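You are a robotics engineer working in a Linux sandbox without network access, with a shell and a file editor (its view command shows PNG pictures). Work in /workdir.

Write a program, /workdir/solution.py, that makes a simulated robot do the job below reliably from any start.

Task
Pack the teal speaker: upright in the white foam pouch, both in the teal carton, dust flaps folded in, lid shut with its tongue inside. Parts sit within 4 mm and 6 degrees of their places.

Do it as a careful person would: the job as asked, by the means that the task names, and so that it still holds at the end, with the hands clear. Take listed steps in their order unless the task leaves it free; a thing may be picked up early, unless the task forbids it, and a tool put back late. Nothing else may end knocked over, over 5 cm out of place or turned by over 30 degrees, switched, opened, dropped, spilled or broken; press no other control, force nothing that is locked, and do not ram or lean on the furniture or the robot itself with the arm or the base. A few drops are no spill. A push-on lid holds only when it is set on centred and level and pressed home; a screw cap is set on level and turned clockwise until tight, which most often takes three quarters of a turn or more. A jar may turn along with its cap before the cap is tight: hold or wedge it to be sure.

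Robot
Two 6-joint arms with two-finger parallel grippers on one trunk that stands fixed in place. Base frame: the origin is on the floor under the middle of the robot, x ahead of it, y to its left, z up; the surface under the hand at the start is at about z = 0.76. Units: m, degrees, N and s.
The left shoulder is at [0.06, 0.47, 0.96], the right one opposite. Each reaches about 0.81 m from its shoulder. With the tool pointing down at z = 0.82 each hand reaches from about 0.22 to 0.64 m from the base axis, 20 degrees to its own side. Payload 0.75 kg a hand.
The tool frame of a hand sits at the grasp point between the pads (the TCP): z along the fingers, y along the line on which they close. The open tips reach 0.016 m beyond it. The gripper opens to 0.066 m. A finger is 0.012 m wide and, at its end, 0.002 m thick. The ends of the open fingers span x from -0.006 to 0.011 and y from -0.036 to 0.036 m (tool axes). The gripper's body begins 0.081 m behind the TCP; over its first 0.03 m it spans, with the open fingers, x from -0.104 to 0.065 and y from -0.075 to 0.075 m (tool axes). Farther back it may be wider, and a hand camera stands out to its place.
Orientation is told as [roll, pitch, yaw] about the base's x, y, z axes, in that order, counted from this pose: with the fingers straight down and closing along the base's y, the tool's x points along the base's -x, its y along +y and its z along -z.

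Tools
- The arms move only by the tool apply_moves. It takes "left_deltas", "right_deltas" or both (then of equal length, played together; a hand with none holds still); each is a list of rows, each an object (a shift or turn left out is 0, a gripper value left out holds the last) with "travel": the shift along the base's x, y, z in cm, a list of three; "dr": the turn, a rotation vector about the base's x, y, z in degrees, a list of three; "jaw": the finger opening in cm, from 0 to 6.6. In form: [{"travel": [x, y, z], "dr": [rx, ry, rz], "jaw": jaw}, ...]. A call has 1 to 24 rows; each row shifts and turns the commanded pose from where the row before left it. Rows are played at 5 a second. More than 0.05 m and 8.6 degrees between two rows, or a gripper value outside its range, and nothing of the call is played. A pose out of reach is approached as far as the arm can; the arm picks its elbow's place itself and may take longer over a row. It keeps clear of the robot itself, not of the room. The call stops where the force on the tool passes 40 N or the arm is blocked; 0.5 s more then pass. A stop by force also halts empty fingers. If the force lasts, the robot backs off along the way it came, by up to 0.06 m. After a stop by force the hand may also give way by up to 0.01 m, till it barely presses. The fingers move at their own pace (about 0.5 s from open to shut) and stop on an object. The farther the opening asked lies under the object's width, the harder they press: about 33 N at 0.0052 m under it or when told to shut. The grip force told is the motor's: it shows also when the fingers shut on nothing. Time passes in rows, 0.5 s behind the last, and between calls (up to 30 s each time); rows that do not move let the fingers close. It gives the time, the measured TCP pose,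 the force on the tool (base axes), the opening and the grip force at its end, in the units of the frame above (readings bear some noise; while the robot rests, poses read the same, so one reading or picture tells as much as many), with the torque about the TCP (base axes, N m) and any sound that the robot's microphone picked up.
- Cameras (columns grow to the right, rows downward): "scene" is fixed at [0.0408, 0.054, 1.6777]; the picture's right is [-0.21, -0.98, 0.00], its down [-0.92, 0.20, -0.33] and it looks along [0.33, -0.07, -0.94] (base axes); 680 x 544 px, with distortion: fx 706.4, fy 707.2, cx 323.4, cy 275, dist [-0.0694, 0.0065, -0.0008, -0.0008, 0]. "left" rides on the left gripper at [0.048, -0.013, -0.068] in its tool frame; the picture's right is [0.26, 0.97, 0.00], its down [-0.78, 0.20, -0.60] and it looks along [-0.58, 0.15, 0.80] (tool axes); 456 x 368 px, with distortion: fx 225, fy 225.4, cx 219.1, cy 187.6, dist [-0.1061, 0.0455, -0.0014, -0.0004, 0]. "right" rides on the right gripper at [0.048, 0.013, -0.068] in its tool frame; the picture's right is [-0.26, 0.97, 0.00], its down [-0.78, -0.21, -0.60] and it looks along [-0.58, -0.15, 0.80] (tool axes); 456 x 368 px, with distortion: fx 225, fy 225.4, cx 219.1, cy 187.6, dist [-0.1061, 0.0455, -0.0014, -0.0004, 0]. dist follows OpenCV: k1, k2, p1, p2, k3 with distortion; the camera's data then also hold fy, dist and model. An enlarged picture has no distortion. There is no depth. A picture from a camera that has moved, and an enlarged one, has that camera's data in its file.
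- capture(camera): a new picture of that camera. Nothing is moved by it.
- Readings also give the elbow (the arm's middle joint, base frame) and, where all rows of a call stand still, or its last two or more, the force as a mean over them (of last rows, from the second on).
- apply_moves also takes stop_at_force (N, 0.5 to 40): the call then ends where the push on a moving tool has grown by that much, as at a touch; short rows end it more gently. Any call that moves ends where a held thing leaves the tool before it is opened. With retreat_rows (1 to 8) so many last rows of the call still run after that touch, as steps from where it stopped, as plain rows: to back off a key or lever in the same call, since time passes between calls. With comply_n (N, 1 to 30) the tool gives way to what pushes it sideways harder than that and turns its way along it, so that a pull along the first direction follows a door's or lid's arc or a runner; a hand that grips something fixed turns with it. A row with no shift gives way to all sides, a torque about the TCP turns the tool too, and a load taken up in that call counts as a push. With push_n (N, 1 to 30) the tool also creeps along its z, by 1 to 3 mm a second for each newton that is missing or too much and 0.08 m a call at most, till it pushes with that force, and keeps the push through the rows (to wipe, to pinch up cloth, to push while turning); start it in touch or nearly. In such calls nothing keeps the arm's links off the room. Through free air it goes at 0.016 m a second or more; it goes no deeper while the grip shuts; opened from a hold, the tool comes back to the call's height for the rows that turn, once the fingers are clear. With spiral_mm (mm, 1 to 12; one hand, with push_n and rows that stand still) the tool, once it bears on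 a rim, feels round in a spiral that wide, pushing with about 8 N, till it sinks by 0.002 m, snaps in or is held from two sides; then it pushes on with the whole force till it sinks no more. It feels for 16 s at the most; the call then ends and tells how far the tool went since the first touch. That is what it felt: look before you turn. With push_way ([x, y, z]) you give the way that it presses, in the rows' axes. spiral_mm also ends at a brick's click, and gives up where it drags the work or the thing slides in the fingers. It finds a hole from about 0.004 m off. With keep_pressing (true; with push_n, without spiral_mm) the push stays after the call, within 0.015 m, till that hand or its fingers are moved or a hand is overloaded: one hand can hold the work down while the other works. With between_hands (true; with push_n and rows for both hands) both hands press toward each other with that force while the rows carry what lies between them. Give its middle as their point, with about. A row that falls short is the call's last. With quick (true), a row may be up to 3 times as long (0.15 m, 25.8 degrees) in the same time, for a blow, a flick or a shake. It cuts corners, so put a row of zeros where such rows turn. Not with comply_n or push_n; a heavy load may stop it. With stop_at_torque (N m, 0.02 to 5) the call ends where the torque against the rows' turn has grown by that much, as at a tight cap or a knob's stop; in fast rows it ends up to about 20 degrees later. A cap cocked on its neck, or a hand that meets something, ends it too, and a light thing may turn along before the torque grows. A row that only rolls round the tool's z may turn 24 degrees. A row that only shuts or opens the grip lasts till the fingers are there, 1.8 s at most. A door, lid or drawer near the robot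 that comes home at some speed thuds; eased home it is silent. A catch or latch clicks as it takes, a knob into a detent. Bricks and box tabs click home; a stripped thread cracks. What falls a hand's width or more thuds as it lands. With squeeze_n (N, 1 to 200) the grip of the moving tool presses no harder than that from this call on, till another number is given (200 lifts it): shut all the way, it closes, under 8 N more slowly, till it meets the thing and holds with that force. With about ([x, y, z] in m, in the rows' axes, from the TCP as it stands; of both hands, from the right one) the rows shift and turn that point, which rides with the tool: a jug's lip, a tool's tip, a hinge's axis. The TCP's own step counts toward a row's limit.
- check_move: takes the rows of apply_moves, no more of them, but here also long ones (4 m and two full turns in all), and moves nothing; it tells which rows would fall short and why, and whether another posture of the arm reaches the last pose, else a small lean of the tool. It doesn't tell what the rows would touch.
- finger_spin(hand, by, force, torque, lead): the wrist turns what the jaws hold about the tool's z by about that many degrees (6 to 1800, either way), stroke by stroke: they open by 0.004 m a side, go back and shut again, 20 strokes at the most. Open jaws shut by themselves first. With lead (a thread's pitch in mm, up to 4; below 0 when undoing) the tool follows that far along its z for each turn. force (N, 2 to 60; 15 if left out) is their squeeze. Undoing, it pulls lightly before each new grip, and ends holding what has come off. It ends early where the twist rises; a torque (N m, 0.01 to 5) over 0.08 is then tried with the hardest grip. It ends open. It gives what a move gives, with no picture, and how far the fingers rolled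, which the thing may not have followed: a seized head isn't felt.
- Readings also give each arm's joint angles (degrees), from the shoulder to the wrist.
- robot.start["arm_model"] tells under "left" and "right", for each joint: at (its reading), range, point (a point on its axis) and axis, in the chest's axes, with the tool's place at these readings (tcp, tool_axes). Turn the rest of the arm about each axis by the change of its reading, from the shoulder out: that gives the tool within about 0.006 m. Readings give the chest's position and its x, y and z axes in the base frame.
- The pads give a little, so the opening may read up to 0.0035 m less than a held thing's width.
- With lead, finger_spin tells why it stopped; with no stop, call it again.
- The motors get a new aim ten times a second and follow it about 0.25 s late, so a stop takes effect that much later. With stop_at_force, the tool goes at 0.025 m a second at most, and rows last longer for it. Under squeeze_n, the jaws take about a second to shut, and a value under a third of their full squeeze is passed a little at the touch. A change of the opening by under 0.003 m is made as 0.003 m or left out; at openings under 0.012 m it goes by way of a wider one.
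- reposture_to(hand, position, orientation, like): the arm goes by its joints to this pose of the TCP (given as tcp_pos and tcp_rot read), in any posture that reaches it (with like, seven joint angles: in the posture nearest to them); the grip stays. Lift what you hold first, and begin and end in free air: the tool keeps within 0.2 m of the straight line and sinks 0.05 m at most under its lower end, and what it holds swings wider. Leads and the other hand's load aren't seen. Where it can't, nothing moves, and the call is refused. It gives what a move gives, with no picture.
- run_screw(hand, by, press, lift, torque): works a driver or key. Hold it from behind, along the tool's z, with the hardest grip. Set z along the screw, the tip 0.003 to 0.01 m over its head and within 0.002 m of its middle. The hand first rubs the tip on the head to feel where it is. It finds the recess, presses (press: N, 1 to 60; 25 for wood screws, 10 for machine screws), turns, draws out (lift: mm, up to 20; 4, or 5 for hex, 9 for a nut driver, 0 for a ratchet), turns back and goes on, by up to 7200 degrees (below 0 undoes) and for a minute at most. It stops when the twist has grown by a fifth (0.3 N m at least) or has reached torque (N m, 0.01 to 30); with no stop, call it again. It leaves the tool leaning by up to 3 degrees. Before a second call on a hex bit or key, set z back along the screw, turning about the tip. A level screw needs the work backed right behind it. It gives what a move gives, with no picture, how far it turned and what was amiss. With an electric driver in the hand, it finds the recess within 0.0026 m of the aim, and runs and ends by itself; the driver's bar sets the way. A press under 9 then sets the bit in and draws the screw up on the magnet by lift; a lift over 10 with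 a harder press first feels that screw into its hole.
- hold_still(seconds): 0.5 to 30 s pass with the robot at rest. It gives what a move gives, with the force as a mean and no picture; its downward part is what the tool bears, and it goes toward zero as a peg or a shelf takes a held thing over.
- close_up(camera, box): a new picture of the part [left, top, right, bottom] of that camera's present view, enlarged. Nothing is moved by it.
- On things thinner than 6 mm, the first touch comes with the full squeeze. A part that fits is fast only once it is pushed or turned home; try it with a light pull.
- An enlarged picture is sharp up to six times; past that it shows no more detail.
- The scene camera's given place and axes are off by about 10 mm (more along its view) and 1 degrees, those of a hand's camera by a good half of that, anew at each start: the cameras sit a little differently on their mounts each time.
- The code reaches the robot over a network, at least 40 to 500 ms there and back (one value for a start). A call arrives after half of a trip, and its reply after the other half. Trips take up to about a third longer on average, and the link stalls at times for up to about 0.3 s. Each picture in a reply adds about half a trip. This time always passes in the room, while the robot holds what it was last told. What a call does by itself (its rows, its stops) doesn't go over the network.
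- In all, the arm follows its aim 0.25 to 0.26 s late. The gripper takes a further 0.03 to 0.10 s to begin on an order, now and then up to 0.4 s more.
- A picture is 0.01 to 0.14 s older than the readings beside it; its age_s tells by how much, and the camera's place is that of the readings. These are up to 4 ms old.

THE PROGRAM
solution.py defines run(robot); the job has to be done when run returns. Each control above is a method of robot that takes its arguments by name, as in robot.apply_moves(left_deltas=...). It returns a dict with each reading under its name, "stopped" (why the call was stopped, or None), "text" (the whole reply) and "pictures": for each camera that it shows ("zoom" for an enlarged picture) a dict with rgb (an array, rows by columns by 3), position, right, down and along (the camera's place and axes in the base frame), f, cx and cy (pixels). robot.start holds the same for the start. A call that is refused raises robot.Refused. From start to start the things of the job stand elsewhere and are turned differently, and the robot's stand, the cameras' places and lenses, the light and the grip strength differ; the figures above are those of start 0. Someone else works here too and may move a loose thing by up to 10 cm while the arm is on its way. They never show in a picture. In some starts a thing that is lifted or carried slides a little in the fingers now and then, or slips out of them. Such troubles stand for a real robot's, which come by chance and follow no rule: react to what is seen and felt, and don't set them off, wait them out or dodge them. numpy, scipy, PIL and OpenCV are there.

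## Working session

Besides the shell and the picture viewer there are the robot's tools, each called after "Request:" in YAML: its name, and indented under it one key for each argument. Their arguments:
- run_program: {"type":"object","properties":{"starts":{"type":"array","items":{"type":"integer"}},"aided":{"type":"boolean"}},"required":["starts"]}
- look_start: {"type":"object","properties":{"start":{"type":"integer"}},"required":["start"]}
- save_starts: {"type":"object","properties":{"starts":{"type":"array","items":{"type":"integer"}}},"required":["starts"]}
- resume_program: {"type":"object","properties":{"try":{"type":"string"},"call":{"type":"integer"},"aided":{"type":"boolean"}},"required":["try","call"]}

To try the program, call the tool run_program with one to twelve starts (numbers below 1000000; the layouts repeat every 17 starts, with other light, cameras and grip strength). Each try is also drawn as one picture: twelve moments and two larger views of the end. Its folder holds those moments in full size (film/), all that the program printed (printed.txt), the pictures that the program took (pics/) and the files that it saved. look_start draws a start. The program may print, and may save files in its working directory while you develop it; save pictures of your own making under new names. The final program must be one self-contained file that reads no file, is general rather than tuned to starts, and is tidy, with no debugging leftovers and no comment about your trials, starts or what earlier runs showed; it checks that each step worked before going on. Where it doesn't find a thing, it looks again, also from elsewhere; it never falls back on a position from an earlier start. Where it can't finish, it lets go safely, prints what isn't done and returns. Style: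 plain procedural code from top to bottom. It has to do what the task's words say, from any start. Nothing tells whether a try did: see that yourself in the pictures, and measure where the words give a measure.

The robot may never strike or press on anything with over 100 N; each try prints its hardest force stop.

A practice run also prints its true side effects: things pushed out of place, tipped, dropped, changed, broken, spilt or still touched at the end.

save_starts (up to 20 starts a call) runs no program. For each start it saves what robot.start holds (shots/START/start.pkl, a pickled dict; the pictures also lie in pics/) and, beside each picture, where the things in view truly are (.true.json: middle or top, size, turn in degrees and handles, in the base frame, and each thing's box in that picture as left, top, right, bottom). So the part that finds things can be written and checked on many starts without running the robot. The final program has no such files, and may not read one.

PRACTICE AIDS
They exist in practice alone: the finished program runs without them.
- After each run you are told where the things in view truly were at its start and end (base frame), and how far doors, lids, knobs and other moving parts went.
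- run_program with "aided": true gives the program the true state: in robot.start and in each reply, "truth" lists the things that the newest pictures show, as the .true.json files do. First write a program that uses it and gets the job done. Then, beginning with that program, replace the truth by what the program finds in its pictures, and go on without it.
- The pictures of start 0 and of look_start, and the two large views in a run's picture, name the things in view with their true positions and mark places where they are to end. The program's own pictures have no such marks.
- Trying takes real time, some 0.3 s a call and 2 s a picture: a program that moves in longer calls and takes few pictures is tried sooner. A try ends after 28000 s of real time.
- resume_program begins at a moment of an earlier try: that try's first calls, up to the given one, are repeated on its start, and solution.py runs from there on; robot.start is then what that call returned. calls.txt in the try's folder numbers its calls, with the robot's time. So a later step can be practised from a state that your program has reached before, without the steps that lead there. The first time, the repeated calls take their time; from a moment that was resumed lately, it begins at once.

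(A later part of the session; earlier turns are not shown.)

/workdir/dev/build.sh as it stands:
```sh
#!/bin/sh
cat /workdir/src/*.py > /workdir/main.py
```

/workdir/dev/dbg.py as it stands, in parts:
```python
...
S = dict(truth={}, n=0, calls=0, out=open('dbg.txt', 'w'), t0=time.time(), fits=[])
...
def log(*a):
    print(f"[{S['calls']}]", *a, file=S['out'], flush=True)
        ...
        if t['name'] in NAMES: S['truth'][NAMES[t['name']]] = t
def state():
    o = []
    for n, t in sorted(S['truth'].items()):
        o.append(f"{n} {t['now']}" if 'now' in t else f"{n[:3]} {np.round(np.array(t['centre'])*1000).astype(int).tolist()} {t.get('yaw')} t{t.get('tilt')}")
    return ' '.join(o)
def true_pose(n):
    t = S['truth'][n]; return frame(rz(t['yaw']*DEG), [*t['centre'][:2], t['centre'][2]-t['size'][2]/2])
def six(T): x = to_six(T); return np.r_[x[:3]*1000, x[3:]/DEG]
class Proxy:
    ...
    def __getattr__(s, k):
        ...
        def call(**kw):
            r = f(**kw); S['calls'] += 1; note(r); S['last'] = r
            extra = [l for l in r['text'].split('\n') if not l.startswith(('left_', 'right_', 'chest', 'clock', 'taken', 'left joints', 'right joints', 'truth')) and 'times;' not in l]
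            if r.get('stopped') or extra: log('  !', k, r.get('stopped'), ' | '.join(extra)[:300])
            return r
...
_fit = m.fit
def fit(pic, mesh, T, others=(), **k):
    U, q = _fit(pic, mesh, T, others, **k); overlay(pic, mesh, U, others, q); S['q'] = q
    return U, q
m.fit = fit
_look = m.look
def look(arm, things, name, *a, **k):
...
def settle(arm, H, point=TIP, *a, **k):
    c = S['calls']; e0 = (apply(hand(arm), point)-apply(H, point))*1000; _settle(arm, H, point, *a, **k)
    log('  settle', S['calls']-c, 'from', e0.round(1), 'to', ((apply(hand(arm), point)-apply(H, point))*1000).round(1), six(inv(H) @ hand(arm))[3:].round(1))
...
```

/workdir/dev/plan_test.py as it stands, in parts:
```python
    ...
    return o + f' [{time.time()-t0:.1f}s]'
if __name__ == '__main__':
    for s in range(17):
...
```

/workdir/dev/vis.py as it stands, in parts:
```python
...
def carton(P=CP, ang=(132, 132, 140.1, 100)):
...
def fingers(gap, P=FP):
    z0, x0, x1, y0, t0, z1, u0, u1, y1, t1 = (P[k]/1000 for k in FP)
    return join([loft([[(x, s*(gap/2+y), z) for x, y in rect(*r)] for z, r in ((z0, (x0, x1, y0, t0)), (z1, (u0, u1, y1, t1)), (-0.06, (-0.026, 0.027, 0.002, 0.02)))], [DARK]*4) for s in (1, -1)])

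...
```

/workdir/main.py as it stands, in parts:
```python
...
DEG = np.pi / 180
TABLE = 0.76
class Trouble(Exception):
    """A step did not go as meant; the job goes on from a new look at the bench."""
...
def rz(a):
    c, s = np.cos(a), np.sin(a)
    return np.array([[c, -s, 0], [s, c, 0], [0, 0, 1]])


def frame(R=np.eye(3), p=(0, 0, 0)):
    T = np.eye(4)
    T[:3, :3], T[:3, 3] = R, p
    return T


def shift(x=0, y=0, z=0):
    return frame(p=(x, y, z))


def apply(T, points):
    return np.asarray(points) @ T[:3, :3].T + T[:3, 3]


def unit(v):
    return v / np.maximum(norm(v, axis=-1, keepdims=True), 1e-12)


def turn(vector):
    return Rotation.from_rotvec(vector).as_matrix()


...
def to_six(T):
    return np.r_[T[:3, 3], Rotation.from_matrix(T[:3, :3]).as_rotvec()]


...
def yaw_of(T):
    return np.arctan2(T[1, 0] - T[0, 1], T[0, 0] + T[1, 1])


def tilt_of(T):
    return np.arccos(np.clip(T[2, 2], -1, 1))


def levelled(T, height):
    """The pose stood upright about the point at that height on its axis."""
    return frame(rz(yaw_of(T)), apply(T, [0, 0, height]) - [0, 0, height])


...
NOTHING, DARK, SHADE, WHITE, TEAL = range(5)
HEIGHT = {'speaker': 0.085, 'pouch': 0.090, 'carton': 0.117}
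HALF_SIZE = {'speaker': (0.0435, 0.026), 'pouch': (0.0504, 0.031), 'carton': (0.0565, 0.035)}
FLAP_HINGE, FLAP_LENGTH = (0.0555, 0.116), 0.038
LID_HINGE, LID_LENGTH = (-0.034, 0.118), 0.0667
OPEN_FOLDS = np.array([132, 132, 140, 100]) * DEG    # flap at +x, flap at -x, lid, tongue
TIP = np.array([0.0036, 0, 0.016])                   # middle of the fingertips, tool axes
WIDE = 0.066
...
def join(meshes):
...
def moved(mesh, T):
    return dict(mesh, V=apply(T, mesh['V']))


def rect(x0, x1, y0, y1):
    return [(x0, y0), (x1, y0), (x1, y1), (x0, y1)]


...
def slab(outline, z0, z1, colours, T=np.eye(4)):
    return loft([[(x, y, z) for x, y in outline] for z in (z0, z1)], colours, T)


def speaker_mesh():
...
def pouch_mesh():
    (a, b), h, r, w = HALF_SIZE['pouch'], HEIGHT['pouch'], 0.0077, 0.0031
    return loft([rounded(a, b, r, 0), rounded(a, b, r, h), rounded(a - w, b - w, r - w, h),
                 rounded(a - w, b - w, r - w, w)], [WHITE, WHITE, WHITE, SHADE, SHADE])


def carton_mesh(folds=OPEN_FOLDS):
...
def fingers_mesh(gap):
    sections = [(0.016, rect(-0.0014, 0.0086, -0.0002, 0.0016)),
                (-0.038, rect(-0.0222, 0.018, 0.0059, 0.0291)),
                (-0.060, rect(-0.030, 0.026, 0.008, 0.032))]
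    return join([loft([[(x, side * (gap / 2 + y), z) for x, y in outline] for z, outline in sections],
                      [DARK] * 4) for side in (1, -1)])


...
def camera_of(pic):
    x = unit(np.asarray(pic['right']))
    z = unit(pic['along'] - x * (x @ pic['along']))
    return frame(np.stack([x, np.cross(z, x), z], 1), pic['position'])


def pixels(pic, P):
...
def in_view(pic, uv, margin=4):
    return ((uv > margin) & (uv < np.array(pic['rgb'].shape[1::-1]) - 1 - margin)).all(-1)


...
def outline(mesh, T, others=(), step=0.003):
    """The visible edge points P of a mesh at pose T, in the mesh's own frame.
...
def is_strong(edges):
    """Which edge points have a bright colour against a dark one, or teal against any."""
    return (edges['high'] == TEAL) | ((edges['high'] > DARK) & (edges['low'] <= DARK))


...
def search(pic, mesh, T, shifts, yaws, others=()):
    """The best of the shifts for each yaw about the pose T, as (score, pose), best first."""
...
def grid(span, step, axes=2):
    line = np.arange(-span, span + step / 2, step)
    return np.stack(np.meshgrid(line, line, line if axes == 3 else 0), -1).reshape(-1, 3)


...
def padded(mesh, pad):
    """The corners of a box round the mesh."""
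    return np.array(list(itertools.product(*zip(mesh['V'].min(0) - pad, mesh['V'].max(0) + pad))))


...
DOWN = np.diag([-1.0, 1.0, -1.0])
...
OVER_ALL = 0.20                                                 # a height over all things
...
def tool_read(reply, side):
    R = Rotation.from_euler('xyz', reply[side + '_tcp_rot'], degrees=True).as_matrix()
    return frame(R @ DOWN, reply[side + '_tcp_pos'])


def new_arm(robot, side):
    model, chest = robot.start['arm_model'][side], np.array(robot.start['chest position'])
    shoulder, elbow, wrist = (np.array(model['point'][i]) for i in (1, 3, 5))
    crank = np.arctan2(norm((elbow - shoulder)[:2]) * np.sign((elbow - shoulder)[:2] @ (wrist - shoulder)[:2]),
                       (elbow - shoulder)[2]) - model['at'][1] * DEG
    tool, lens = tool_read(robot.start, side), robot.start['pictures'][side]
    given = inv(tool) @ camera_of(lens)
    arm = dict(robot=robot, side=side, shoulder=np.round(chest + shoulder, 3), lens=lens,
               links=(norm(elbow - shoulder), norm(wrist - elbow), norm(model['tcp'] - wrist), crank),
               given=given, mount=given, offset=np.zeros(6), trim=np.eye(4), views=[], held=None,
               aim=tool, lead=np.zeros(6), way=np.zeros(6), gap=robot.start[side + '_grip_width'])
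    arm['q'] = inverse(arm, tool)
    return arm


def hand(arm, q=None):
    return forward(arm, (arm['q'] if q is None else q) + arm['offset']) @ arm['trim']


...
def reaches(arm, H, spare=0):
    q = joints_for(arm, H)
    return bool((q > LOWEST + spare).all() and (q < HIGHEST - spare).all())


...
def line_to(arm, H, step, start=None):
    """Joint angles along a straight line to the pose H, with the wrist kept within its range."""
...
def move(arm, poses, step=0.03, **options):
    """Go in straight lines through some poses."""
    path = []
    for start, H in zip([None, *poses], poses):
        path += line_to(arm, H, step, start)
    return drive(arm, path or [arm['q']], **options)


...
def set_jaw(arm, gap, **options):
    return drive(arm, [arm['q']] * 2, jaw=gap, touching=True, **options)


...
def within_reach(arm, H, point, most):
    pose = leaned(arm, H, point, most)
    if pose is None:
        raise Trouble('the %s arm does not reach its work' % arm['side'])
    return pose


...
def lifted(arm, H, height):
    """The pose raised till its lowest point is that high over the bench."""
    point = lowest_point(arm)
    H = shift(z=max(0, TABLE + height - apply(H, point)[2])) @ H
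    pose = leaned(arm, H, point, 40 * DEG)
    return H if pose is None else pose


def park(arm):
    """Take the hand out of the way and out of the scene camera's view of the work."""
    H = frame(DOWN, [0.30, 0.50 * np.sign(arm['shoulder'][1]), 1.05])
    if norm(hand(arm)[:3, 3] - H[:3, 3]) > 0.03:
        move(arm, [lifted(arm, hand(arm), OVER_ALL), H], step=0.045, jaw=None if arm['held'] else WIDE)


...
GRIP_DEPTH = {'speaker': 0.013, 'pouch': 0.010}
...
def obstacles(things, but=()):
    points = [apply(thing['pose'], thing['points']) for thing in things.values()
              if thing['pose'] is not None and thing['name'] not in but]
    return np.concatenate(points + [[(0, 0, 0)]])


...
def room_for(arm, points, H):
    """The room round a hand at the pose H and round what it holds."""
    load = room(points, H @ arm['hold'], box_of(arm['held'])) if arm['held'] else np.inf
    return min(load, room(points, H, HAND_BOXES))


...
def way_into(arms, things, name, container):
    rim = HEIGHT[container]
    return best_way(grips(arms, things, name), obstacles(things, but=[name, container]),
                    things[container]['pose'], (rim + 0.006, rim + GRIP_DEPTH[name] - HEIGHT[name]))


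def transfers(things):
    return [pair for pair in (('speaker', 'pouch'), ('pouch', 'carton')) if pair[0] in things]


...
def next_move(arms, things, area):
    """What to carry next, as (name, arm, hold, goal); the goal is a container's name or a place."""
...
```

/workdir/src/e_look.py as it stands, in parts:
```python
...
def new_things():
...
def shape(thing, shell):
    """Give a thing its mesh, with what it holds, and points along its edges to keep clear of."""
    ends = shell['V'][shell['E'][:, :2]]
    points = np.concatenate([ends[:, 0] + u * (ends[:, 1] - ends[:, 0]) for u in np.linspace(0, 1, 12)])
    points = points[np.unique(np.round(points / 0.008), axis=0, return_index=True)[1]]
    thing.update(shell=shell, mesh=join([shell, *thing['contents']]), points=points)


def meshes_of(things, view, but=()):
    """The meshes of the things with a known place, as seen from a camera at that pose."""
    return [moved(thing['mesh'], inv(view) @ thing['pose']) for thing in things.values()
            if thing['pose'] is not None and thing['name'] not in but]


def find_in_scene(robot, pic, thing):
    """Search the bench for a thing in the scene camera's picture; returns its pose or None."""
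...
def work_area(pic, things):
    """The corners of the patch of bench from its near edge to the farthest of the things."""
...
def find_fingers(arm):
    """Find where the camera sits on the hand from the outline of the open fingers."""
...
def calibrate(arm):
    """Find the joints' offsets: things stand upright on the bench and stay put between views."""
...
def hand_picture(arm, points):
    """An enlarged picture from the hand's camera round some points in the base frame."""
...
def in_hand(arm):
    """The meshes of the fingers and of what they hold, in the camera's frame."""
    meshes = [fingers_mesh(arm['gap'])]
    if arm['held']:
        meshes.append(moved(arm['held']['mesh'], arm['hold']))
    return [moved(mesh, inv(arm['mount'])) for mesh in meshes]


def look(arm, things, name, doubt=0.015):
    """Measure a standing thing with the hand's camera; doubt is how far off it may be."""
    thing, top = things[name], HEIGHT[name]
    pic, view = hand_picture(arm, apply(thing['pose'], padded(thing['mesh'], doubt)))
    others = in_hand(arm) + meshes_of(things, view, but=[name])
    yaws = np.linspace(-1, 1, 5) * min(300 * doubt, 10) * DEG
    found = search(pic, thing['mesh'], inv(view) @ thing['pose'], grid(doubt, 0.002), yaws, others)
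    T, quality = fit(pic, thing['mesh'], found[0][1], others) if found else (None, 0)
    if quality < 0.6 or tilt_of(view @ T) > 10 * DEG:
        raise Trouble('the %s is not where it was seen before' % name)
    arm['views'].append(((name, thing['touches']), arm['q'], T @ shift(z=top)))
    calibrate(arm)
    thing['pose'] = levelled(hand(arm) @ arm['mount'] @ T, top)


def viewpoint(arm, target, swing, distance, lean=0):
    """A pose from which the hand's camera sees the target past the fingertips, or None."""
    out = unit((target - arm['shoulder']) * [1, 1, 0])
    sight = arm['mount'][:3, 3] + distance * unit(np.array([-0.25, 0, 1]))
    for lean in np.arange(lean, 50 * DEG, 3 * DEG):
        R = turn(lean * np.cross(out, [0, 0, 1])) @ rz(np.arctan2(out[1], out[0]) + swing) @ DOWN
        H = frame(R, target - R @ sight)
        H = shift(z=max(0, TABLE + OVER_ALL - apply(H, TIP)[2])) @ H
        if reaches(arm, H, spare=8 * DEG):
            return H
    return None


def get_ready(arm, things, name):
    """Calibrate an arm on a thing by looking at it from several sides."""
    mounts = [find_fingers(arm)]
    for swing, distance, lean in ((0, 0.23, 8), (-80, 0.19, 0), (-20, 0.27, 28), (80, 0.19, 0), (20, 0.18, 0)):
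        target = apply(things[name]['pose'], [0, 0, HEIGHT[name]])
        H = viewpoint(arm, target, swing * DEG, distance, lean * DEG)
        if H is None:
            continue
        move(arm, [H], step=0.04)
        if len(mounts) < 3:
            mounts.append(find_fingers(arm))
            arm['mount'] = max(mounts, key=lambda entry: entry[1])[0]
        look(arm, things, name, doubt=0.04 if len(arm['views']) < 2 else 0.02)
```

```bash
cd /workdir; python3 - <<'EOF'
p='src/e_look.py'; s=open(p).read()
s=s[:s.index('def look(arm, things, name')]+'''def look(arm, things, name, doubt=0.015):
    """Measure a standing thing with the hand's camera; doubt is how far off it may be.

    Returns the picture and the thing's pose in the camera's frame.
    """
    thing, top = things[name], HEIGHT[name]
    pic, view = hand_picture(arm, apply(thing['pose'], padded(thing['mesh'], doubt)))
    others = in_hand(arm) + meshes_of(things, view, but=[name])
    yaws = np.linspace(-1, 1, 5) * min(300 * doubt, 10) * DEG
    found = search(pic, thing['mesh'], inv(view) @ thing['pose'], grid(doubt, 0.002), yaws, others)
    spread = (0.03, 0.01 if name == 'speaker' or arm['held'] else 0.1)
    T, quality = fit(pic, thing['mesh'], found[0][1], others, spread) if found else (None, 0)
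    if quality < 0.6 or tilt_of(view @ T) > 10 * DEG:
        raise Trouble('the %s is not where it was seen before' % name)
    if name != 'speaker' and not arm['held']:
        arm['views'].append(((name, thing['touches']), arm['q'], T @ shift(z=top)))
        calibrate(arm)
    thing['pose'] = levelled(hand(arm) @ arm['mount'] @ T, top)
    return pic, T


def bearing(arm, point):
    return np.arctan2(point[1] - arm['shoulder'][1], point[0] - arm['shoulder'][0])


def viewpoint(arm, thing, yaw, distance, lean=0):
    """A pose from which the hand's camera sees a thing's top past the fingertips, or None."""
    target = apply(thing['pose'], [0, 0, HEIGHT[thing['name']]])
    sight = arm['mount'][:3, 3] + distance * unit(np.array([-0.25, 0, 1]))
    for lean in np.arange(lean, 50 * DEG, 3 * DEG):
        R = turn(-lean * rz(bearing(arm, target))[:, 1]) @ rz(yaw) @ DOWN
        H = frame(R, target - R @ sight)
        H = shift(z=max(0, TABLE + OVER_ALL - apply(H, TIP)[2])) @ H
        if reaches(arm, H, spare=8 * DEG):
            return H
    return None


def view_from_above(arm, things, name, yaw=None, doubt=0.02):
    """Move the empty hand over a thing, turned to about that yaw, and look at it."""
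    yaw = yaw_of(hand(arm) @ frame(DOWN)) if yaw is None else yaw
    for yaw in (yaw, bearing(arm, things[name]['pose'][:3, 3])):
        H = viewpoint(arm, things[name], yaw, 0.21 if name == 'carton' else 0.19)
        if H is not None:
            move(arm, [lifted(arm, hand(arm), OVER_ALL), H], step=0.04, jaw=WIDE)
            return look(arm, things, name, doubt)
    raise Trouble('the %s arm cannot look at the %s' % (arm['side'], name))


def get_ready(arm, things):
    """Calibrate an arm by looking from several sides at the pouch or the carton."""
    if len(arm['views']) >= 5:
        return
    name = min((name for name in things if name != 'speaker'),
               key=lambda name: norm(things[name]['pose'][:3, 3] - arm['shoulder']) - 0.1 * (name == 'pouch'))
    mounts = [find_fingers(arm)]
    for swing, distance, lean in ((0, 0.23, 8), (-80, 0.19, 0), (-20, 0.27, 28), (80, 0.19, 0), (20, 0.18, 0)):
        yaw = bearing(arm, things[name]['pose'][:3, 3]) + swing * DEG
        H = viewpoint(arm, things[name], yaw, distance + 0.03 * (name == 'carton'), lean * DEG)
        if H is None:
            continue
        move(arm, [H], step=0.04)
        if len(mounts) < 3:
            mounts.append(find_fingers(arm))
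            arm['mount'] = max(mounts, key=lambda entry: entry[1])[0]
        look(arm, things, name, doubt=0.04 if len(arm['views']) < 2 else 0.02)


def survey(robot, arms, things):
    """Find every thing that no hand holds with the scene camera; returns its picture."""
    for arm in arms:
        park(arm)
    pic = robot.capture(camera='scene')['pictures']['scene']
    for name, thing in things.items():
        if all(arm['held'] is not thing for arm in arms):
            thing['pose'] = find_in_scene(robot, pic, thing)
            thing['touches'] += 1
            if thing['pose'] is None:
                raise Trouble('the %s is not in sight' % name)
    return pic


'''
open(p,'w').write(s)
EOF
cat > src/g_carry.py <<'EOF'
# ---------------------------------------------------------------- picking and placing

CARRY_HEIGHTS = (0.11, 0.135, 0.16, 0.19)
FLOOR = {'pouch': 0.0031, 'carton': 0.0015}


def carry(arm, things, H, heights=CARRY_HEIGHTS):
    """Bring the load to the pose H, at the lowest height that clears the other things."""
    points = obstacles(things)
    for height in heights:
        via = [lifted(arm, hand(arm), height), lifted(arm, H, height)]
        if all(room_for(arm, points, hand(arm, q)) > 0.01 for q in line_to(arm, via[1], 0.015, via[0])):
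            break
    move(arm, [*via, H], step=0.025)


def lower(arm, H, point):
    """Go down to a pose, and come back if something is in the way."""
    above = hand(arm)
    move(arm, [H], step=0.012)
    if apply(hand(arm), point)[2] > apply(H, point)[2] + 0.005:
        move(arm, [above])
        raise Trouble('the %s hand met something on its way down' % arm['side'])


def measure_hold(arm):
    """See how the load sits in the fingers."""
    thing = arm['held']
    if arm['gap'] < 2 * HALF_SIZE[thing['name']][1] - 0.012:
        arm['held'] = None
        raise Trouble('the %s is not in the fingers' % thing['name'])
    pic, _ = hand_picture(arm, apply(hand(arm) @ arm['hold'], padded(thing['mesh'], 0.008)))
    T, quality = fit(pic, thing['mesh'], inv(arm['mount']) @ arm['hold'], in_hand(arm)[:1], (0.01, 0.05), 0.005)
    if quality < 0.6:
        raise Trouble('the %s has moved in the fingers' % thing['name'])
    arm['hold'] = arm['mount'] @ T


def pick(arm, things, name, hold):
    """Take a thing across its width so that it has the pose 'hold' in the hand."""
    thing = things[name]

    def over(rise, lean):
        return within_reach(arm, shift(z=rise) @ thing['pose'] @ inv(hold), TIP, lean * DEG)

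    view_from_above(arm, things, name, yaw_of(thing['pose'] @ inv(hold) @ frame(DOWN)), doubt=0.03)
    move(arm, [over(0.04, 25)])
    look(arm, things, name, doubt=0.008)
    move(arm, [over(GRIP_DEPTH[name] + 0.006, 12)], step=0.015)
    settle(arm, over(GRIP_DEPTH[name] + 0.004, 12), TIP)
    lower(arm, over(0, 9), TIP)
    settle(arm, over(0, 9), TIP, within=0.0015)
    set_jaw(arm, 0, squeeze_n=25 if name == 'speaker' or thing['contents'] else 6)
    arm.update(held=thing, hold=inv(hand(arm)) @ thing['pose'])
    thing.update(pose=None, touches=thing['touches'] + 1)
    move(arm, [lifted(arm, hand(arm), 0.025)], step=0.012)
    measure_hold(arm)


def let_go(arm):
    """Ease the grip, open the fingers a little and rise; returns the load's last pose."""
    pose = hand(arm) @ arm['hold']
    set_jaw(arm, 0, squeeze_n=3)
    set_jaw(arm, min(arm['gap'] + 0.005, WIDE))
    arm['held'] = None
    move(arm, [lifted(arm, hand(arm), apply(hand(arm), TIP)[2] - TABLE + 0.04)], step=0.015, squeeze_n=200)
    return pose


def load_at(arm, pose, lean):
    return within_reach(arm, pose @ inv(arm['hold']), arm['hold'][:3, 3], lean * DEG)


def set_down(arm, things, place):
    """Stand the load on the bench."""
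    thing = arm['held']
    carry(arm, things, load_at(arm, shift(z=0.02) @ place, 10), (0.02, *CARRY_HEIGHTS))
    measure_hold(arm)
    lower(arm, load_at(arm, shift(z=-0.001) @ place, 3), arm['hold'][:3, 3])
    pose = let_go(arm)
    thing['pose'] = frame(rz(yaw_of(pose)), [*pose[:2, 3], TABLE])


def side_view(arm, things, container, H):
    """The pose beside H from which the camera sees most of a container past the load."""
    thing, points, found = things[container], obstacles(things), []
    for aside, back in itertools.product((-0.11, -0.085, 0.085, 0.11), (0, 0.03)):
        beside = frame(p=H[:3, :2] @ [back, aside] * [1, 1, 0]) @ H
        poses = [lifted(arm, beside, height) for height in CARRY_HEIGHTS]
        for V in [V for V in poses if reaches(arm, V) and room_for(arm, points, V) > 0.012][:1]:
            T = inv(V @ arm['mount']) @ thing['pose']
            edges = outline(thing['mesh'], T, in_hand(arm), step=0.006)
            seen = is_strong(edges) & in_view(arm['lens'], pixels(arm['lens'], apply(T, edges['P'])), 15)
            found.append((seen.sum() - tilt_of(V @ inv(H)) / DEG - 50 * norm(V[:3, 3] - hand(arm)[:3, 3]), V))
    if not found:
        raise Trouble('there is no view of the %s' % container)
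    return max(found, key=lambda entry: entry[0])[1]


def put_into(arm, things, container):
    """Lower the load into a container till the fingertips are at the rim, and let it go."""
    thing, target, rim = arm['held'], things[container], HEIGHT[container]
    flip = way_into([arm], things, thing['name'], container)[3]

    def at(height, lean):
        return load_at(arm, target['pose'] @ flip @ shift(z=height), lean)

    carry(arm, things, side_view(arm, things, container, at(rim + 0.015, 15)))
    look(arm, things, container, doubt=0.025)
    carry(arm, things, at(rim + 0.015, 15))
    measure_hold(arm)
    foot = arm['hold'][:3, 3]
    move(arm, [at(rim + 0.006, 8)])
    settle(arm, at(rim + 0.004, 8), foot)
    lower(arm, at(rim - 0.012, 6), foot)
    tips = apply(inv(arm['hold']), TIP + [(-0.005, 0, 0), (0.005, 0, 0)])[:, 2].min()
    lower(arm, at(rim + 0.006 - tips, 3), foot)
    settle(arm, at(rim + 0.0025 - tips, 3), foot)
    let_go(arm)
    thing['pose'] = target['pose'] @ flip @ shift(z=FLOOR[container])
    target['touches'] += 1
    check_seat(arm, things, thing['name'], container)


def check_seat(arm, things, name, container):
    """See that a thing sits in its container; from then on it counts as a part of it."""
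    thing, target = things[name], things[container]
    seat = inv(target['pose']) @ thing['pose']
    pic, T = view_from_above(arm, things, container, doubt=0.015)
    U, quality = fit(pic, thing['mesh'], T @ seat, [*in_hand(arm), moved(target['shell'], T)], (0.005, 0.02), 0.004)
    seat = inv(T) @ U
    print(name, quality, to_six(seat) * np.repeat([1000, 1 / DEG], 3))
    target['contents'].append(moved(thing['mesh'], seat))
    shape(target, target['shell'])
    del things[name]


EOF
cat > src/z_run.py <<'EOF'
# ---------------------------------------------------------------- the job

def carry_next(arms, things, area):
    name, arm, hold, goal = next_move(arms, things, area)
    for other in arms:
        if other is not arm:
            park(other)
    if not arm['held']:
        get_ready(arm, things)
        pick(arm, things, name, hold)
    if isinstance(goal, str):
        put_into(arm, things, goal)
    else:
        set_down(arm, things, goal)


def run(robot):
    arms, things = [new_arm(robot, side) for side in ('left', 'right')], new_things()
    area = work_area(survey(robot, arms, things), things)
    while transfers(things):
        carry_next(arms, things, area)
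EOF
sh dev/build.sh
python3 - <<'EOF'
p='/workdir/dev/dbg.py'; s=open(p).read()
s=s[:s.index('_look = m.look')]+'''def wrap(name, before=None, after=None):
    f = getattr(m, name)
    def g(*a, **k):
        x = before(*a, **k) if before else None
        try: r = f(*a, **k)
        except Trouble as e: log('FAIL', name, e, 'fit', S['n']-1, S.get('q')); raise
        if after: after(x, r, *a, **k)
        return r
    setattr(m, name, g); globals()[name] = g
def clock(): return S['last']['clock'] if 'last' in S else 0
def after_look(before, r, arm, things, name, *a, **k):
    T = hand(arm) @ arm['mount'] @ r[1]
    log('look', arm['side'][0], name, 'fit', S['n']-1, f"q{S['q']:.2f}", 'change', six(inv(before) @ things[name]['pose'])[[0, 1, 2, 5]].round(1), 'tilt', (T[:2, 2]/DEG).round(1),
        *(('vs truth', ((things[name]['pose']-true_pose(name))[:3, 3]*1000).round(1)) if name in S['truth'] else ()))
wrap('look', lambda arm, things, name, *a, **k: things[name]['pose'], after_look)
wrap('find_fingers', None, lambda x, r, arm: log('fingers', arm['side'][0], f'q{r[1]:.2f}', six(inv(arm['given']) @ r[0])))
wrap('find_in_scene', None, lambda x, r, robot, pic, thing: log('scene', thing['name'], f"q{S.get('q', 0):.2f}", None if r is None else six(r)[[0, 1, 5]].round()))
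err = lambda arm, H, point: ((apply(hand(arm), point)-apply(H, point))*1000).round(1)
wrap('settle', lambda arm, H, point, **k: (S['calls'], err(arm, H, point)), lambda x, r, arm, H, point, **k: log('  settle', S['calls']-x[0], 'from', x[1], 'to', err(arm, H, point), six(inv(H) @ hand(arm))[3:].round(1)))
wrap('lower', None, lambda x, r, arm, H, point: log('  lower', err(arm, H, point)))
wrap('measure_hold', lambda arm: arm['hold'], lambda x, r, arm: log('hold', 'fit', S['n']-1, f"q{S['q']:.2f}", 'gap', arm['gap'], 'change', six(inv(x @ shift(z=0.08)) @ arm['hold'] @ shift(z=0.08)).round(1), 'tips', (apply(inv(arm['hold']), TIP)*1000).round(1), state(True)))
wrap('next_move', None, lambda x, r, *a: log('== move', r[0], r[1]['side'], 'pitch', round(tilt_of(frame(DOWN) @ r[2])/DEG), r[3] if isinstance(r[3], str) else six(r[3])[[0, 1, 5]].round(), f't={clock()} real={time.time()-S["t0"]:.0f}'))
def checkpoint(arms, things, area=None, *a):
    pickle.dump(([{k: v for k, v in arm.items() if k != 'robot'} for arm in arms], things, area, S['truth']), open(f"ck_{S['calls']}.pkl", 'wb'))
    log('checkpoint', S['calls'], state(), f't={clock()} real={time.time()-S["t0"]:.0f}')
def restore(robot, run, call):
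    arms, things, area, truth = pickle.load(open(f'/workdir/runs/{run}/ck_{call}.pkl', 'rb'))
    S['calls'] = call; S['truth'] = truth; robot = Proxy(robot)
    for arm in arms: arm['robot'] = robot
    return robot, arms, things, area
wrap('carry_next', checkpoint, lambda x, r, *a: checkpoint(*a))
'''
s=s.replace("def state():\n    o = []\n    for n, t in sorted(S['truth'].items()):\n","def state(short=False):\n    o = []\n    for n, t in sorted(S['truth'].items()):\n        if short and n not in ('pouch', 'speaker'): continue\n")
open(p,'w').write(s)
EOF
cat > solution.py <<'EOF'
import sys; sys.path.insert(0, '/workdir/dev')
from dbg import *
def run(robot):
    m.run(Proxy(robot))
EOF
```

```text
(no output)
```

Request:
run_program:
  starts: [8,1]
  aided: true

```text
start 8: the program crashed; ended at 11 s after 6 calls; force stops 0; side effects: none; picture: runs/010_start8/film.png
truly, at the start (base frame, m): teal carton middle [0.42, 0.173, 0.819], turned -47.0 degrees; white foam pouch middle [0.443, -0.155, 0.805], turned -137.0 degrees; teal speaker middle [0.395, -0.016, 0.808], turned -81.0 degrees; right teal dust flap middle [0.373, 0.221, 0.889], turned to 132.0 degrees (shut 0.0, open 90.0); tongue of the teal carton middle [0.362, 0.119, 0.926], turned to 100.0 degrees (shut 90.0, open 0.0); teal carton lid middle [0.376, 0.132, 0.899], turned to 140.1 degrees (shut 0.0, open 90.0); left teal dust flap middle [0.464, 0.122, 0.889], turned to 132.0 degrees (shut 0.0, open 90.0); right dust flap middle [0.621, 0.218, 0.894], turned to 90.0 degrees (shut 0.0, open 90.0); tuck flap middle [0.653, 0.162, 0.952], turned to 12.0 degrees (shut 90.0, open 0.0); left dust flap middle [0.623, 0.106, 0.894], turned to 90.0 degrees (shut 0.0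, open 90.0); carton lid middle [0.655, 0.162, 0.911], turned to 90.0 degrees (shut 0.0, open 90.0); volume knob middle [0.554, 0.033, 0.85], turned to 60.0 degrees (shut 0.0, open 120.0); speaker carton middle [0.621, 0.162, 0.819], turned 91.0 degrees; power key middle [0.557, 0.006, 0.846], slid to -0.0 (shut 0.0, open 0.002); right dust flap middle [0.695, 0.225, 0.894], turned to 90.0 degrees (shut 0.0, open 90.0); portable speaker middle [0.555, 0.008, 0.802], turned -86.0 degrees
truly, at the end (base frame, m): teal carton middle [0.42, 0.173, 0.819], turned -47.0 degrees; white foam pouch middle [0.443, -0.155, 0.805], turned -137.0 degrees; teal speaker middle [0.395, -0.016, 0.808], turned -81.0 degrees; check scale tare button middle [0.274, -0.485, 0.779], slid to -0.0 (shut 0.0, open 0.002); check scale middle [0.36, -0.43, 0.769], turned -90.0 degrees; right teal dust flap middle [0.373, 0.221, 0.889], turned to 132.0 degrees (shut 0.0, open 90.0); teal carton lid middle [0.376, 0.132, 0.899], turned to 140.1 degrees (shut 0.0, open 90.0); tongue of the teal carton middle [0.362, 0.119, 0.926], turned to 100.0 degrees (shut 90.0, open 0.0); scrap of tape middle [0.583, 0.423, 0.76], turned -48.0 degrees; power key middle [0.567, -0.234, 0.846], slid to -0.0 (shut 0.0, open 0.002); volume knob middle [0.565, -0.207, 0.85], turned to 60.0 degrees (shut 0.0, open 120.0); left teal dust flap middle [0.464, 0.122, 0.889], turned to 132.0 degrees (shut 0.0, open 90.0); portable speaker middle [0.565, -0.232, 0.802], turned -87.0 degrees
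truly, parts that move: right teal dust flap turns from 0 (shut) to 90 (open) degrees: 132 at the start, 132 to 132 on the way, 132 at the end; tongue of the teal carton turns from 90 (shut) to 0 (open) degrees: 100 at the start, 100 to 100 on the way, 100 at the end; teal carton lid turns from 0 (shut) to 90 (open) degrees: 140.1 at the start, 140.1 to 140.1 on the way, 140.1 at the end; left teal dust flap turns from 0 (shut) to 90 (open) degrees: 132 at the start, 132 to 132 on the way, 132 at the end; right dust flap turns from 0 (shut) to 90 (open) degrees: 90 at the start, 90 to 90 on the way, 90 at the end; tuck flap turns from 90 (shut) to 0 (open) degrees: 12 at the start, 12 to 12 on the way, 12 at the end; left dust flap turns from 0 (shut) to 90 (open) degrees: 90 at the start, 90 to 90 on the way, 90 at the end; carton lid turns from 0 (shut) to 90 (open) degrees: 90 at the start, 90 to 90 on the way, 90 at the end
Traceback (most recent call last):
  File "solution.py", line 4, in run
    m.run(Proxy(robot))
    ~~~~~^^^^^^^^^^^^^^
  File "/workdir/main.py", line 1042, in run
    carry_next(arms, things, area)
    ~~~~~~~~~~^^^^^^^^^^^^^^^^^^^^
  File "/workdir/dev/dbg.py", line 48, in g
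    x = before(*a, **k) if before else None
        ~~~~~~^^^^^^^^^
  File "/workdir/dev/dbg.py", line 69, in checkpoint
    log('checkpoint', S['calls'], state(), f't={clock()} real={time.time()-S["t0"]:.0f}')
                                                ~~~~~^^
  File "/workdir/dev/dbg.py", line 54, in clock
    def clock(): return S['last']['clock'] if 'last' in S else 0
                        ~~~~~~~~~^^^^^^^^^
KeyError: 'clock'

start 1: the program crashed; ended at 9 s after 6 calls; force stops 0; side effects: none; picture: runs/010_start1/film.png
truly, at the start (base frame, m): teal carton middle [0.46, 0.149, 0.819], turned -169.0 degrees; white foam pouch middle [0.416, -0.03, 0.805], turned 156.0 degrees; teal speaker middle [0.42, -0.175, 0.808], turned -88.0 degrees; volume knob middle [0.665, -0.207, 0.85], turned to 60.0 degrees (shut 0.0, open 120.0); power key middle [0.662, -0.114, 0.846], slid to -0.0 (shut 0.0, open 0.002); left teal dust flap middle [0.394, 0.138, 0.889], turned to 132.0 degrees (shut 0.0, open 90.0); power key middle [0.667, -0.234, 0.846], slid to -0.0 (shut 0.0, open 0.002); volume knob middle [0.663, -0.087, 0.85], turned to 60.0 degrees (shut 0.0, open 120.0); carrying strap middle [0.655, -0.156, 0.809], turned to -0.0 degrees (shut 0.0, open 180.0); portable speaker middle [0.66, -0.112, 0.802], turned -96.0 degrees; check scale middle [0.46, -0.43, 0.769], turned -90.0 degrees; portable speaker middle [0.665, -0.232, 0.802], turned -87.0 degrees; power key middle [0.657, 0.006, 0.846], slid to -0.0 (shut 0.0, open 0.002); volume knob middle [0.654, 0.033, 0.85], turned to 60.0 degrees (shut 0.0, open 120.0); check scale tare button middle [0.374, -0.485, 0.779], slid to -0.0 (shut 0.0, open 0.002); right teal dust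 flap middle [0.525, 0.165, 0.889], turned to 132.0 degrees (shut 0.0, open 90.0)
truly, at the end (base frame, m): teal carton middle [0.46, 0.149, 0.819], turned -169.0 degrees; white foam pouch middle [0.416, -0.03, 0.805], turned 156.0 degrees; teal speaker middle [0.42, -0.175, 0.808], turned -88.0 degrees; check scale tare button middle [0.374, -0.485, 0.779], slid to -0.0 (shut 0.0, open 0.002); tongue of the teal carton middle [0.444, 0.227, 0.926], turned to 100.0 degrees (shut 90.0, open 0.0); check scale middle [0.46, -0.43, 0.769], turned -90.0 degrees; teal carton lid middle [0.448, 0.208, 0.899], turned to 140.1 degrees (shut 0.0, open 90.0); left teal dust flap middle [0.394, 0.138, 0.889], turned to 132.0 degrees (shut 0.0, open 90.0); right teal dust flap middle [0.525, 0.165, 0.889], turned to 132.0 degrees (shut 0.0, open 90.0)
truly, parts that move: volume knob turns from 0 (shut) to 120 (open) degrees: 60 at the start, 60 to 60 on the way, 60 at the end; power key slides from 0 (shut) to 2 (open) mm: -0 at the start, -0 to -0 on the way, -0 at the end; left teal dust flap turns from 0 (shut) to 90 (open) degrees: 132 at the start, 132 to 132 on the way, 132 at the end; volume knob turns from 0 (shut) to 120 (open) degrees: 60 at the start, 60 to 60 on the way, 60 at the end; carrying strap turns from 0 (shut) to 180 (open) degrees: -0 at the start, -0 to -0 on the way, -0 at the end; volume knob turns from 0 (shut) to 120 (open) degrees: 60 at the start, 60 to 60 on the way, 60 at the end; check scale tare button slides from 0 (shut) to 2 (open) mm: -0 at the start, -0 to -0 on the way, -0 at the end; right teal dust flap turns from 0 (shut) to 90 (open) degrees: 132 at the start, 132 to 132 on the way, 132 at the end
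Traceback (most recent call last):
  File "solution.py", line 4, in run
    m.run(Proxy(robot))
    ~~~~~^^^^^^^^^^^^^^
  File "/workdir/main.py", line 1042, in run
    carry_next(arms, things, area)
    ~~~~~~~~~~^^^^^^^^^^^^^^^^^^^^
  File "/workdir/dev/dbg.py", line 48, in g
    x = before(*a, **k) if before else None
        ~~~~~~^^^^^^^^^
  File "/workdir/dev/dbg.py", line 69, in checkpoint
    log('checkpoint', S['calls'], state(), f't={clock()} real={time.time()-S["t0"]:.0f}')
                                                ~~~~~^^
  File "/workdir/dev/dbg.py", line 54, in clock
    def clock(): return S['last']['clock'] if 'last' in S else 0
                        ~~~~~~~~~^^^^^^^^^
KeyError: 'clock'
```

```bash
cd /workdir; sed -i "s/def clock(): return S\['last'\]\['clock'\] if 'last' in S else 0/def clock(): return S.get('clock', 0)/; s/note(r); S\['last'\] = r/note(r); S['clock'] = r.get('clock', S.get('clock', 0))/" dev/dbg.py
cat > dev/mock.py <<'EOF'
"""A kinematic stand-in for the simulator: renders the program's own meshes. For logic tests only."""
import sys, json, pickle, copy; sys.path.insert(0, '/workdir')
import numpy as np, cv2
import main as m
from main import *
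COL = {DARK: (35, 35, 38), SHADE: (120, 120, 118), WHITE: (235, 235, 230), TEAL: (10, 170, 165)}
N = {'teal carton': 'carton', 'white foam pouch': 'pouch', 'teal speaker': 'speaker'}
def render(meshes, view, f, cx, cy, size, edge):
    w, h = size; S = 2; img = np.zeros((h*S, w*S, 3), np.uint8); img[:] = (150, 120, 80); zb = np.zeros((h*S, w*S), np.float32)
    table = slab(rect(edge, 0.9, -0.7, 0.7), TABLE-0.02, TABLE, [DARK]*3)
    u, v = np.meshgrid((np.arange(w*S)-(S-1)/2)/S, (np.arange(h*S)-(S-1)/2)/S)
    d = np.stack([(u-cx)/f, (v-cy)/f, np.ones_like(u)], -1).astype(np.float32) @ np.float32(view[:3, :3].T)
    t = (TABLE-view[2, 3])/np.minimum(d[..., 2], -1e-6); img[view[0, 3]+t*d[..., 0] > edge] = (48, 46, 46)
    mesh = moved(join(meshes), inv(view)); C = mesh['V'][mesh['F']]
    for c, col in zip(C, mesh['C']):
        vol = np.linalg.det(c)
        if vol >= 0 or c[:, 2].max() < 0.005: continue
        if c[:, 2].min() < 0.003: x0, y0, x1, y1 = 0, 0, w*S, h*S
        else:
            p = (c[:, :2]/c[:, 2:]*f+[cx, cy])*S
            x0, y0 = np.maximum(p.min(0)-2, 0).astype(int); x1, y1 = np.minimum(p.max(0)+3, [w*S, h*S]).astype(int)
        if x1 <= x0 or y1 <= y0: continue
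        X, Y = np.float32((u[0, x0:x1]-cx)/f)[None], np.float32((v[y0:y1, 0]-cy)/f)[:, None]
        e = [np.cross(c[i], c[i-1]) for i in range(3)]; a, b, cc = (np.float32(k[0])*X+np.float32(k[1])*Y+np.float32(k[2]) for k in e)
        near = (a+b+cc)/np.float32(-vol); ok = (a >= 0) & (b >= 0) & (cc >= 0) & (near > zb[y0:y1, x0:x1])
        zb[y0:y1, x0:x1][ok] = near[ok]; img[y0:y1, x0:x1][ok] = (12, 12, 12) if col == 99 else COL[col]
    return cv2.resize(img, (w, h), interpolation=cv2.INTER_AREA)
class Mock:
    class Refused(Exception): pass
    def __init__(s, layout, hook=None, edge=0.2):
        s.start = pickle.load(open(f'/workdir/shots/{layout}/start.pkl', 'rb')); s.hook = hook; s.edge = edge
        s.pose = {N[t['name']]: frame(rz(t['yaw']*DEG), [*t['centre'][:2], TABLE]) for t in json.load(open(f'/workdir/shots/{layout}/pics/000_scene.true.json'))['things'] if t['name'] in N}
        s.folds = OPEN_FOLDS.copy(); s.inside = {}; s.clock = 0; s.n = 0; s.held = {}; s.events = []
        s.tool = {k: tool_read(s.start, k) for k in ('left', 'right')}; s.gap = {k: WIDE for k in s.tool}
        s.given = {k: inv(s.tool[k]) @ camera_of(s.start['pictures'][k]) for k in s.tool}
        s.mount = {k: s.given[k] @ shift(0.004, -0.003, 0.002) for k in s.tool}
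        s.arm = {k: new_arm(s, k) for k in s.tool}
        for p in s.start['pictures'].values(): p.pop('dist', None); p.pop('fy', None)
    def place(s, n, T):
        for k, c in s.inside.items():
            if c == n: s.place(k, T @ inv(s.pose[n]) @ s.pose[k])
        s.pose[n] = T
    def reply(s, **k):
        r = dict(stopped=None, text='', clock=round(s.clock, 1), **k); s.n += 1
        for side, T in s.tool.items():
            r[side+'_tcp_pos'] = T[:3, 3].round(4).tolist(); r[side+'_tcp_rot'] = Rotation.from_matrix(T[:3, :3] @ DOWN).as_euler('xyz', degrees=True).round(1).tolist()
            r[side+'_grip_width'] = s.gap[side]; r[side+'_force'] = [0, 0, 0]
        r['truth'] = [dict(name=k, centre=(s.pose[n][:3, 3]+[0, 0, HEIGHT[n]/2]).tolist(), size=[0, 0, HEIGHT[n]], yaw=round(yaw_of(s.pose[n])/DEG), tilt=round(tilt_of(s.pose[n])/DEG)) for k, n in N.items()]
        if s.hook: s.hook(s)
        return r
    def drop(s, side):
        n, _ = s.held.pop(side); T = s.pose[n]; z = TABLE
        for c in ('pouch', 'carton'):
            if c != n and s.inside.get(c) != n and norm((s.pose[c]-T)[:2, 3]) < 0.02 and n != 'carton' and n not in s.inside:
                s.inside[n] = c; z = s.pose[c][2, 3]+FLOOR[c]
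        s.events.append(f'{n} falls {(T[2,3]-z)*1000:.0f} into {s.inside.get(n)}'); s.place(n, frame(rz(yaw_of(T)), [*T[:2, 3], z]))
    def apply_moves(s, left_deltas=None, right_deltas=None, **k):
        for side, rows in (('left', left_deltas), ('right', right_deltas)):
            for row in rows or []:
                t, d = np.array(row.get('travel', [0, 0, 0]))/100, np.array(row.get('dr', [0, 0, 0]))*DEG
                assert len(rows) <= 24 and norm(t) <= 0.05 and norm(d) <= 8.6*DEG and 0 <= row.get('jaw', 1) <= 6.6000001
                T = s.tool[side] = frame(turn(d) @ s.tool[side][:3, :3], s.tool[side][:3, 3]+t); s.clock += 0.2
                if side in s.held: s.place(s.held[side][0], T @ s.held[side][1])
                if 'jaw' in row:
                    if side in s.held:
                        if row['jaw']/100 > s.gap[side]: s.drop(side); s.gap[side] = row['jaw']/100
                    else:
                        s.gap[side] = row['jaw']/100
                        for n in ('pouch', 'speaker'):
                            p = apply(inv(s.pose[n]) @ T, TIP)
                            if row['jaw'] < 5 and abs(p[0]) < 0.03 and abs(p[1]) < 0.008 and 0.03 < p[2] < HEIGHT[n]-0.004 and side not in s.held:
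                                s.held[side] = (n, inv(T) @ s.pose[n]); s.gap[side] = 2*HALF_SIZE[n][1]; s.inside.pop(n, None)
                s.touch(side)
        s.clock += 0.6
        return s.reply()
    def touch(s, side):
        for sign in (1, -1):
            tip = apply(inv(s.pose['carton']) @ s.tool[side], TIP+[0, sign*s.gap[side]/2, 0])
            for i, (y, z, x, L) in enumerate([(FLAP_HINGE[0]-tip[0], tip[2]-FLAP_HINGE[1], tip[1], FLAP_LENGTH), (FLAP_HINGE[0]+tip[0], tip[2]-FLAP_HINGE[1], tip[1], FLAP_LENGTH), (tip[1]-LID_HINGE[0], tip[2]-LID_HINGE[1], tip[0], LID_LENGTH)]):
                a = np.arctan2(z, y)
                if abs(x) < 0.02 and 0.015 < np.hypot(y, z) < L and 0 < s.folds[i]-a < 60*DEG and side not in s.held: s.folds[i] = max(a, 0)
    def picture(s, camera, box=None):
        lens = s.start['pictures'][camera]; h, w = lens['rgb'].shape[:2]
        told = camera_of(lens) if camera == 'scene' else s.tool[camera] @ s.given[camera]
        view = told @ shift(0.004, -0.003, 0.005) if camera == 'scene' else s.tool[camera] @ s.mount[camera]
        box = box or [0, 0, w, h]; k = min(w/(box[2]-box[0]), h/(box[3]-box[1]), 6); size = (int((box[2]-box[0])*k), int((box[3]-box[1])*k))
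        f, cx, cy = lens['f']*k, (lens['cx']-box[0])*k, (lens['cy']-box[1])*k
        meshes = [moved(speaker_mesh(), s.pose['speaker']), moved(pouch_mesh(), s.pose['pouch']), moved(carton_mesh(s.folds), s.pose['carton'])]
        for side in s.tool: g = fingers_mesh(s.gap[side]); meshes.append(moved(dict(g, C=g['C']*0+99), s.tool[side]))
        s.clock += 0.1
        return dict(rgb=render(meshes, view, f, cx, cy, size, s.edge), position=told[:3, 3], right=told[:3, 0], down=told[:3, 1], along=told[:3, 2], f=f, cx=cx, cy=cy)
    def capture(s, camera): return s.reply(pictures={camera: s.picture(camera)})
    def close_up(s, camera, box): return s.reply(pictures={'zoom': s.picture(camera, box)})
    def hold_still(s, seconds): return s.reply()
    def report(s):
        six = lambda T: (to_six(T)*np.repeat([1000, 1/DEG], 3)).round(1)[[0, 1, 2, 5]].tolist()
        return f"t={s.clock:.0f} calls={s.n} {s.events} spe {six(inv(s.pose['pouch']) @ s.pose['speaker'])} pou {six(inv(s.pose['carton']) @ s.pose['pouch'])} folds {(s.folds/DEG).round()}"
if __name__ == '__main__':
    import os; os.makedirs('/tmp/mock', exist_ok=True); os.chdir('/tmp/mock'); sys.path.insert(0, '/workdir/dev'); import dbg
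    for layout in map(int, sys.argv[1:]):
        r = Mock(layout); m.run(dbg.Proxy(r)); print(layout, r.report())
EOF
time python3 dev/mock.py 8; cut -c1-200 /tmp/mock/dbg.txt | tail -42
```

```text
[1]   ! apply_moves None 
[2]   ! apply_moves None 
[3]   ! capture None 
[4]   ! close_up None 
[4] scene speaker q1.00 [390. -15. -81.]
[5]   ! close_up None 
[5] scene pouch q1.00 [ 438. -154.   43.]
[6]   ! close_up None 
[6] scene carton q1.00 [415. 175. -47.]
[6] checkpoint 6 car [420, 173, 818] -47 t0 pou [443, -155, 805] -137 t0 spe [395, -16, 802] -81 t0 t=5.6 real=3
[6] == move pouch right pitch 0 [254.  -1.  90.] t=5.6 real=4
[7]   ! close_up None 
[7] fingers r q1.00 [ 3.99 -3.12  2.28  0.01 -0.    0.  ]
[8]   ! apply_moves None 
[9]   ! close_up None 
[9] fingers r q1.00 [ 3.98 -3.17  2.28 -0.02  0.   -0.01]
[10]   ! close_up None Traceback (most recent call last):
  File "/workdir/dev/mock.py", line 101, in <module>
    r = Mock(layout); m.run(dbg.Proxy(r)); print(layout, r.report())
                      ~~~~~^^^^^^^^^^^^^^
  File "/workdir/main.py", line 1042, in run
    carry_next(arms, things, area)
    ~~~~~~~~~~^^^^^^^^^^^^^^^^^^^^
  File "/workdir/dev/dbg.py", line 49, in g
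    try: r = f(*a, **k)
             ~^^^^^^^^^
  File "/workdir/main.py", line 1030, in carry_next
    get_ready(arm, things)
    ~~~~~~~~~^^^^^^^^^^^^^
  File "/workdir/main.py", line 736, in get_ready
    look(arm, things, name, doubt=0.04 if len(arm['views']) < 2 else 0.02)
    ~~~~^^^^^^^^^^^^^^^^^^^^^^^^^^^^^^^^^^^^^^^^^^^^^^^^^^^^^^^^^^^^^^^^^^
  File "/workdir/dev/dbg.py", line 49, in g
    try: r = f(*a, **k)
             ~^^^^^^^^^
  File "/workdir/main.py", line 682, in look
    T, quality = fit(pic, thing['mesh'], found[0][1], others, spread) if found else (None, 0)
                 ~~~^^^^^^^^^^^^^^^^^^^^^^^^^^^^^^^^^^^^^^^^^^^^^^^^^
TypeError: fit() takes from 3 to 4 positional arguments but 5 were given

real	0m6.059s
user	0m4.905s
sys	0m0.389s
```

```bash
cd /workdir; python3 - <<'EOF'
p='dev/dbg.py'; s=open(p).read()
s=s.replace("def fit(pic, mesh, T, others=(), **k):\n    U, q = _fit(pic, mesh, T, others, **k)","def fit(pic, mesh, T, others=(), *a, **k):\n    U, q = _fit(pic, mesh, T, others, *a, **k)")
s=s.replace("if not l.startswith((","if l and not l.startswith((")
open(p,'w').write(s)
EOF
time python3 dev/mock.py 8; cut -c1-200 /tmp/mock/dbg.txt | tail -42
```

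```text
[4] scene speaker q1.00 [390. -15. -81.]
[5] scene pouch q1.00 [ 438. -154.   43.]
[6] scene carton q1.00 [415. 175. -47.]
[6] checkpoint 6 car [420, 173, 818] -47 t0 pou [443, -155, 805] -137 t0 spe [395, -16, 802] -81 t0 t=5.6 real=3
[6] == move pouch right pitch 0 [254.  -1.  90.] t=5.6 real=3
[7] fingers r q1.00 [ 3.99 -3.12  2.28  0.01 -0.    0.  ]
[9] fingers r q1.00 [ 3.98 -3.17  2.28 -0.02  0.   -0.01]
[10] look r pouch fit 7 q1.00 change [ 3.  -3.6 -0.  -0. ] tilt [-0. -0.] vs truth [ 0.1 -0.  -0. ]
[12] fingers r q1.00 [ 3.99 -3.12  2.28  0.01 -0.    0.  ]
[13] look r pouch fit 9 q1.00 change [-0.2  0.1  0.   0. ] tilt [-0. -0.] vs truth [-0.1 -0.1 -0. ]
[15] look r pouch fit 10 q1.00 change [ 0.2 -0.  -0.1 -0. ] tilt [0. 0.] vs truth [-0.  -0.  -0.1]
[17] look r pouch fit 11 q1.00 change [-0.   0.   0.1  0. ] tilt [-0.  0.] vs truth [-0. -0. -0.]
[19] look r pouch fit 12 q1.00 change [-0. -0. -0. -0.] tilt [ 0. -0.] vs truth [-0.  -0.1 -0. ]
[21] look r pouch fit 13 q1.00 change [-0.  0.  0.  0.] tilt [0. 0.] vs truth [-0.  -0.1 -0. ]
[23] look r pouch fit 14 q1.00 change [ 0.  0. -0.  0.] tilt [-0.  0.] vs truth [-0. -0. -0.]
[25]   settle 1 from [ 0.3 -0.4  2. ] to [-0.4  0.4  0. ] [-0.1 -0.   0.1]
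[26]   lower [ 0.4 -0.4  0. ]
[26]   settle 0 from [ 0.4 -0.4  0. ] to [ 0.4 -0.4  0. ] [ 0.1 -0.  -0.3]
[29] hold fit 15 q1.00 gap 0.062 change [ 0. -0.  0.  0. -0. -0.] tips [ 0.  -0.6 80. ] pou [447, -152, 846] -137 t2 spe [395, -16, 802] -81 t0
[31] hold fit 16 q1.00 gap 0.062 change [ 0. -0. -0.  0.  0. -0.] tips [ 0.  -0.6 80. ] pou [251, -6, 808] -90 t2 spe [395, -16, 802] -81 t0
[33] FAIL lower the right hand met something on its way down fit 16 1.0
[33] FAIL carry_next the right hand met something on its way down fit 16 1.0Traceback (most recent call last):
  File "/workdir/dev/mock.py", line 101, in <module>
    r = Mock(layout); m.run(dbg.Proxy(r)); print(layout, r.report())
                      ~~~~~^^^^^^^^^^^^^^
  File "/workdir/main.py", line 1042, in run
    carry_next(arms, things, area)
    ~~~~~~~~~~^^^^^^^^^^^^^^^^^^^^
  File "/workdir/dev/dbg.py", line 49, in g
    try: r = f(*a, **k)
             ~^^^^^^^^^
  File "/workdir/main.py", line 1035, in carry_next
    set_down(arm, things, goal)
    ~~~~~~~~^^^^^^^^^^^^^^^^^^^
  File "/workdir/main.py", line 963, in set_down
    lower(arm, load_at(arm, shift(z=-0.001) @ place, 3), arm['hold'][:3, 3])
    ~~~~~^^^^^^^^^^^^^^^^^^^^^^^^^^^^^^^^^^^^^^^^^^^^^^^^^^^^^^^^^^^^^^^^^^^
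  File "/workdir/dev/dbg.py", line 49, in g
    try: r = f(*a, **k)
             ~^^^^^^^^^
  File "/workdir/main.py", line 907, in lower
    raise Trouble('the %s hand met something on its way down' % arm['side'])
main.Trouble: the right hand met something on its way down

real	0m7.392s
user	0m7.790s
sys	0m0.259s
```

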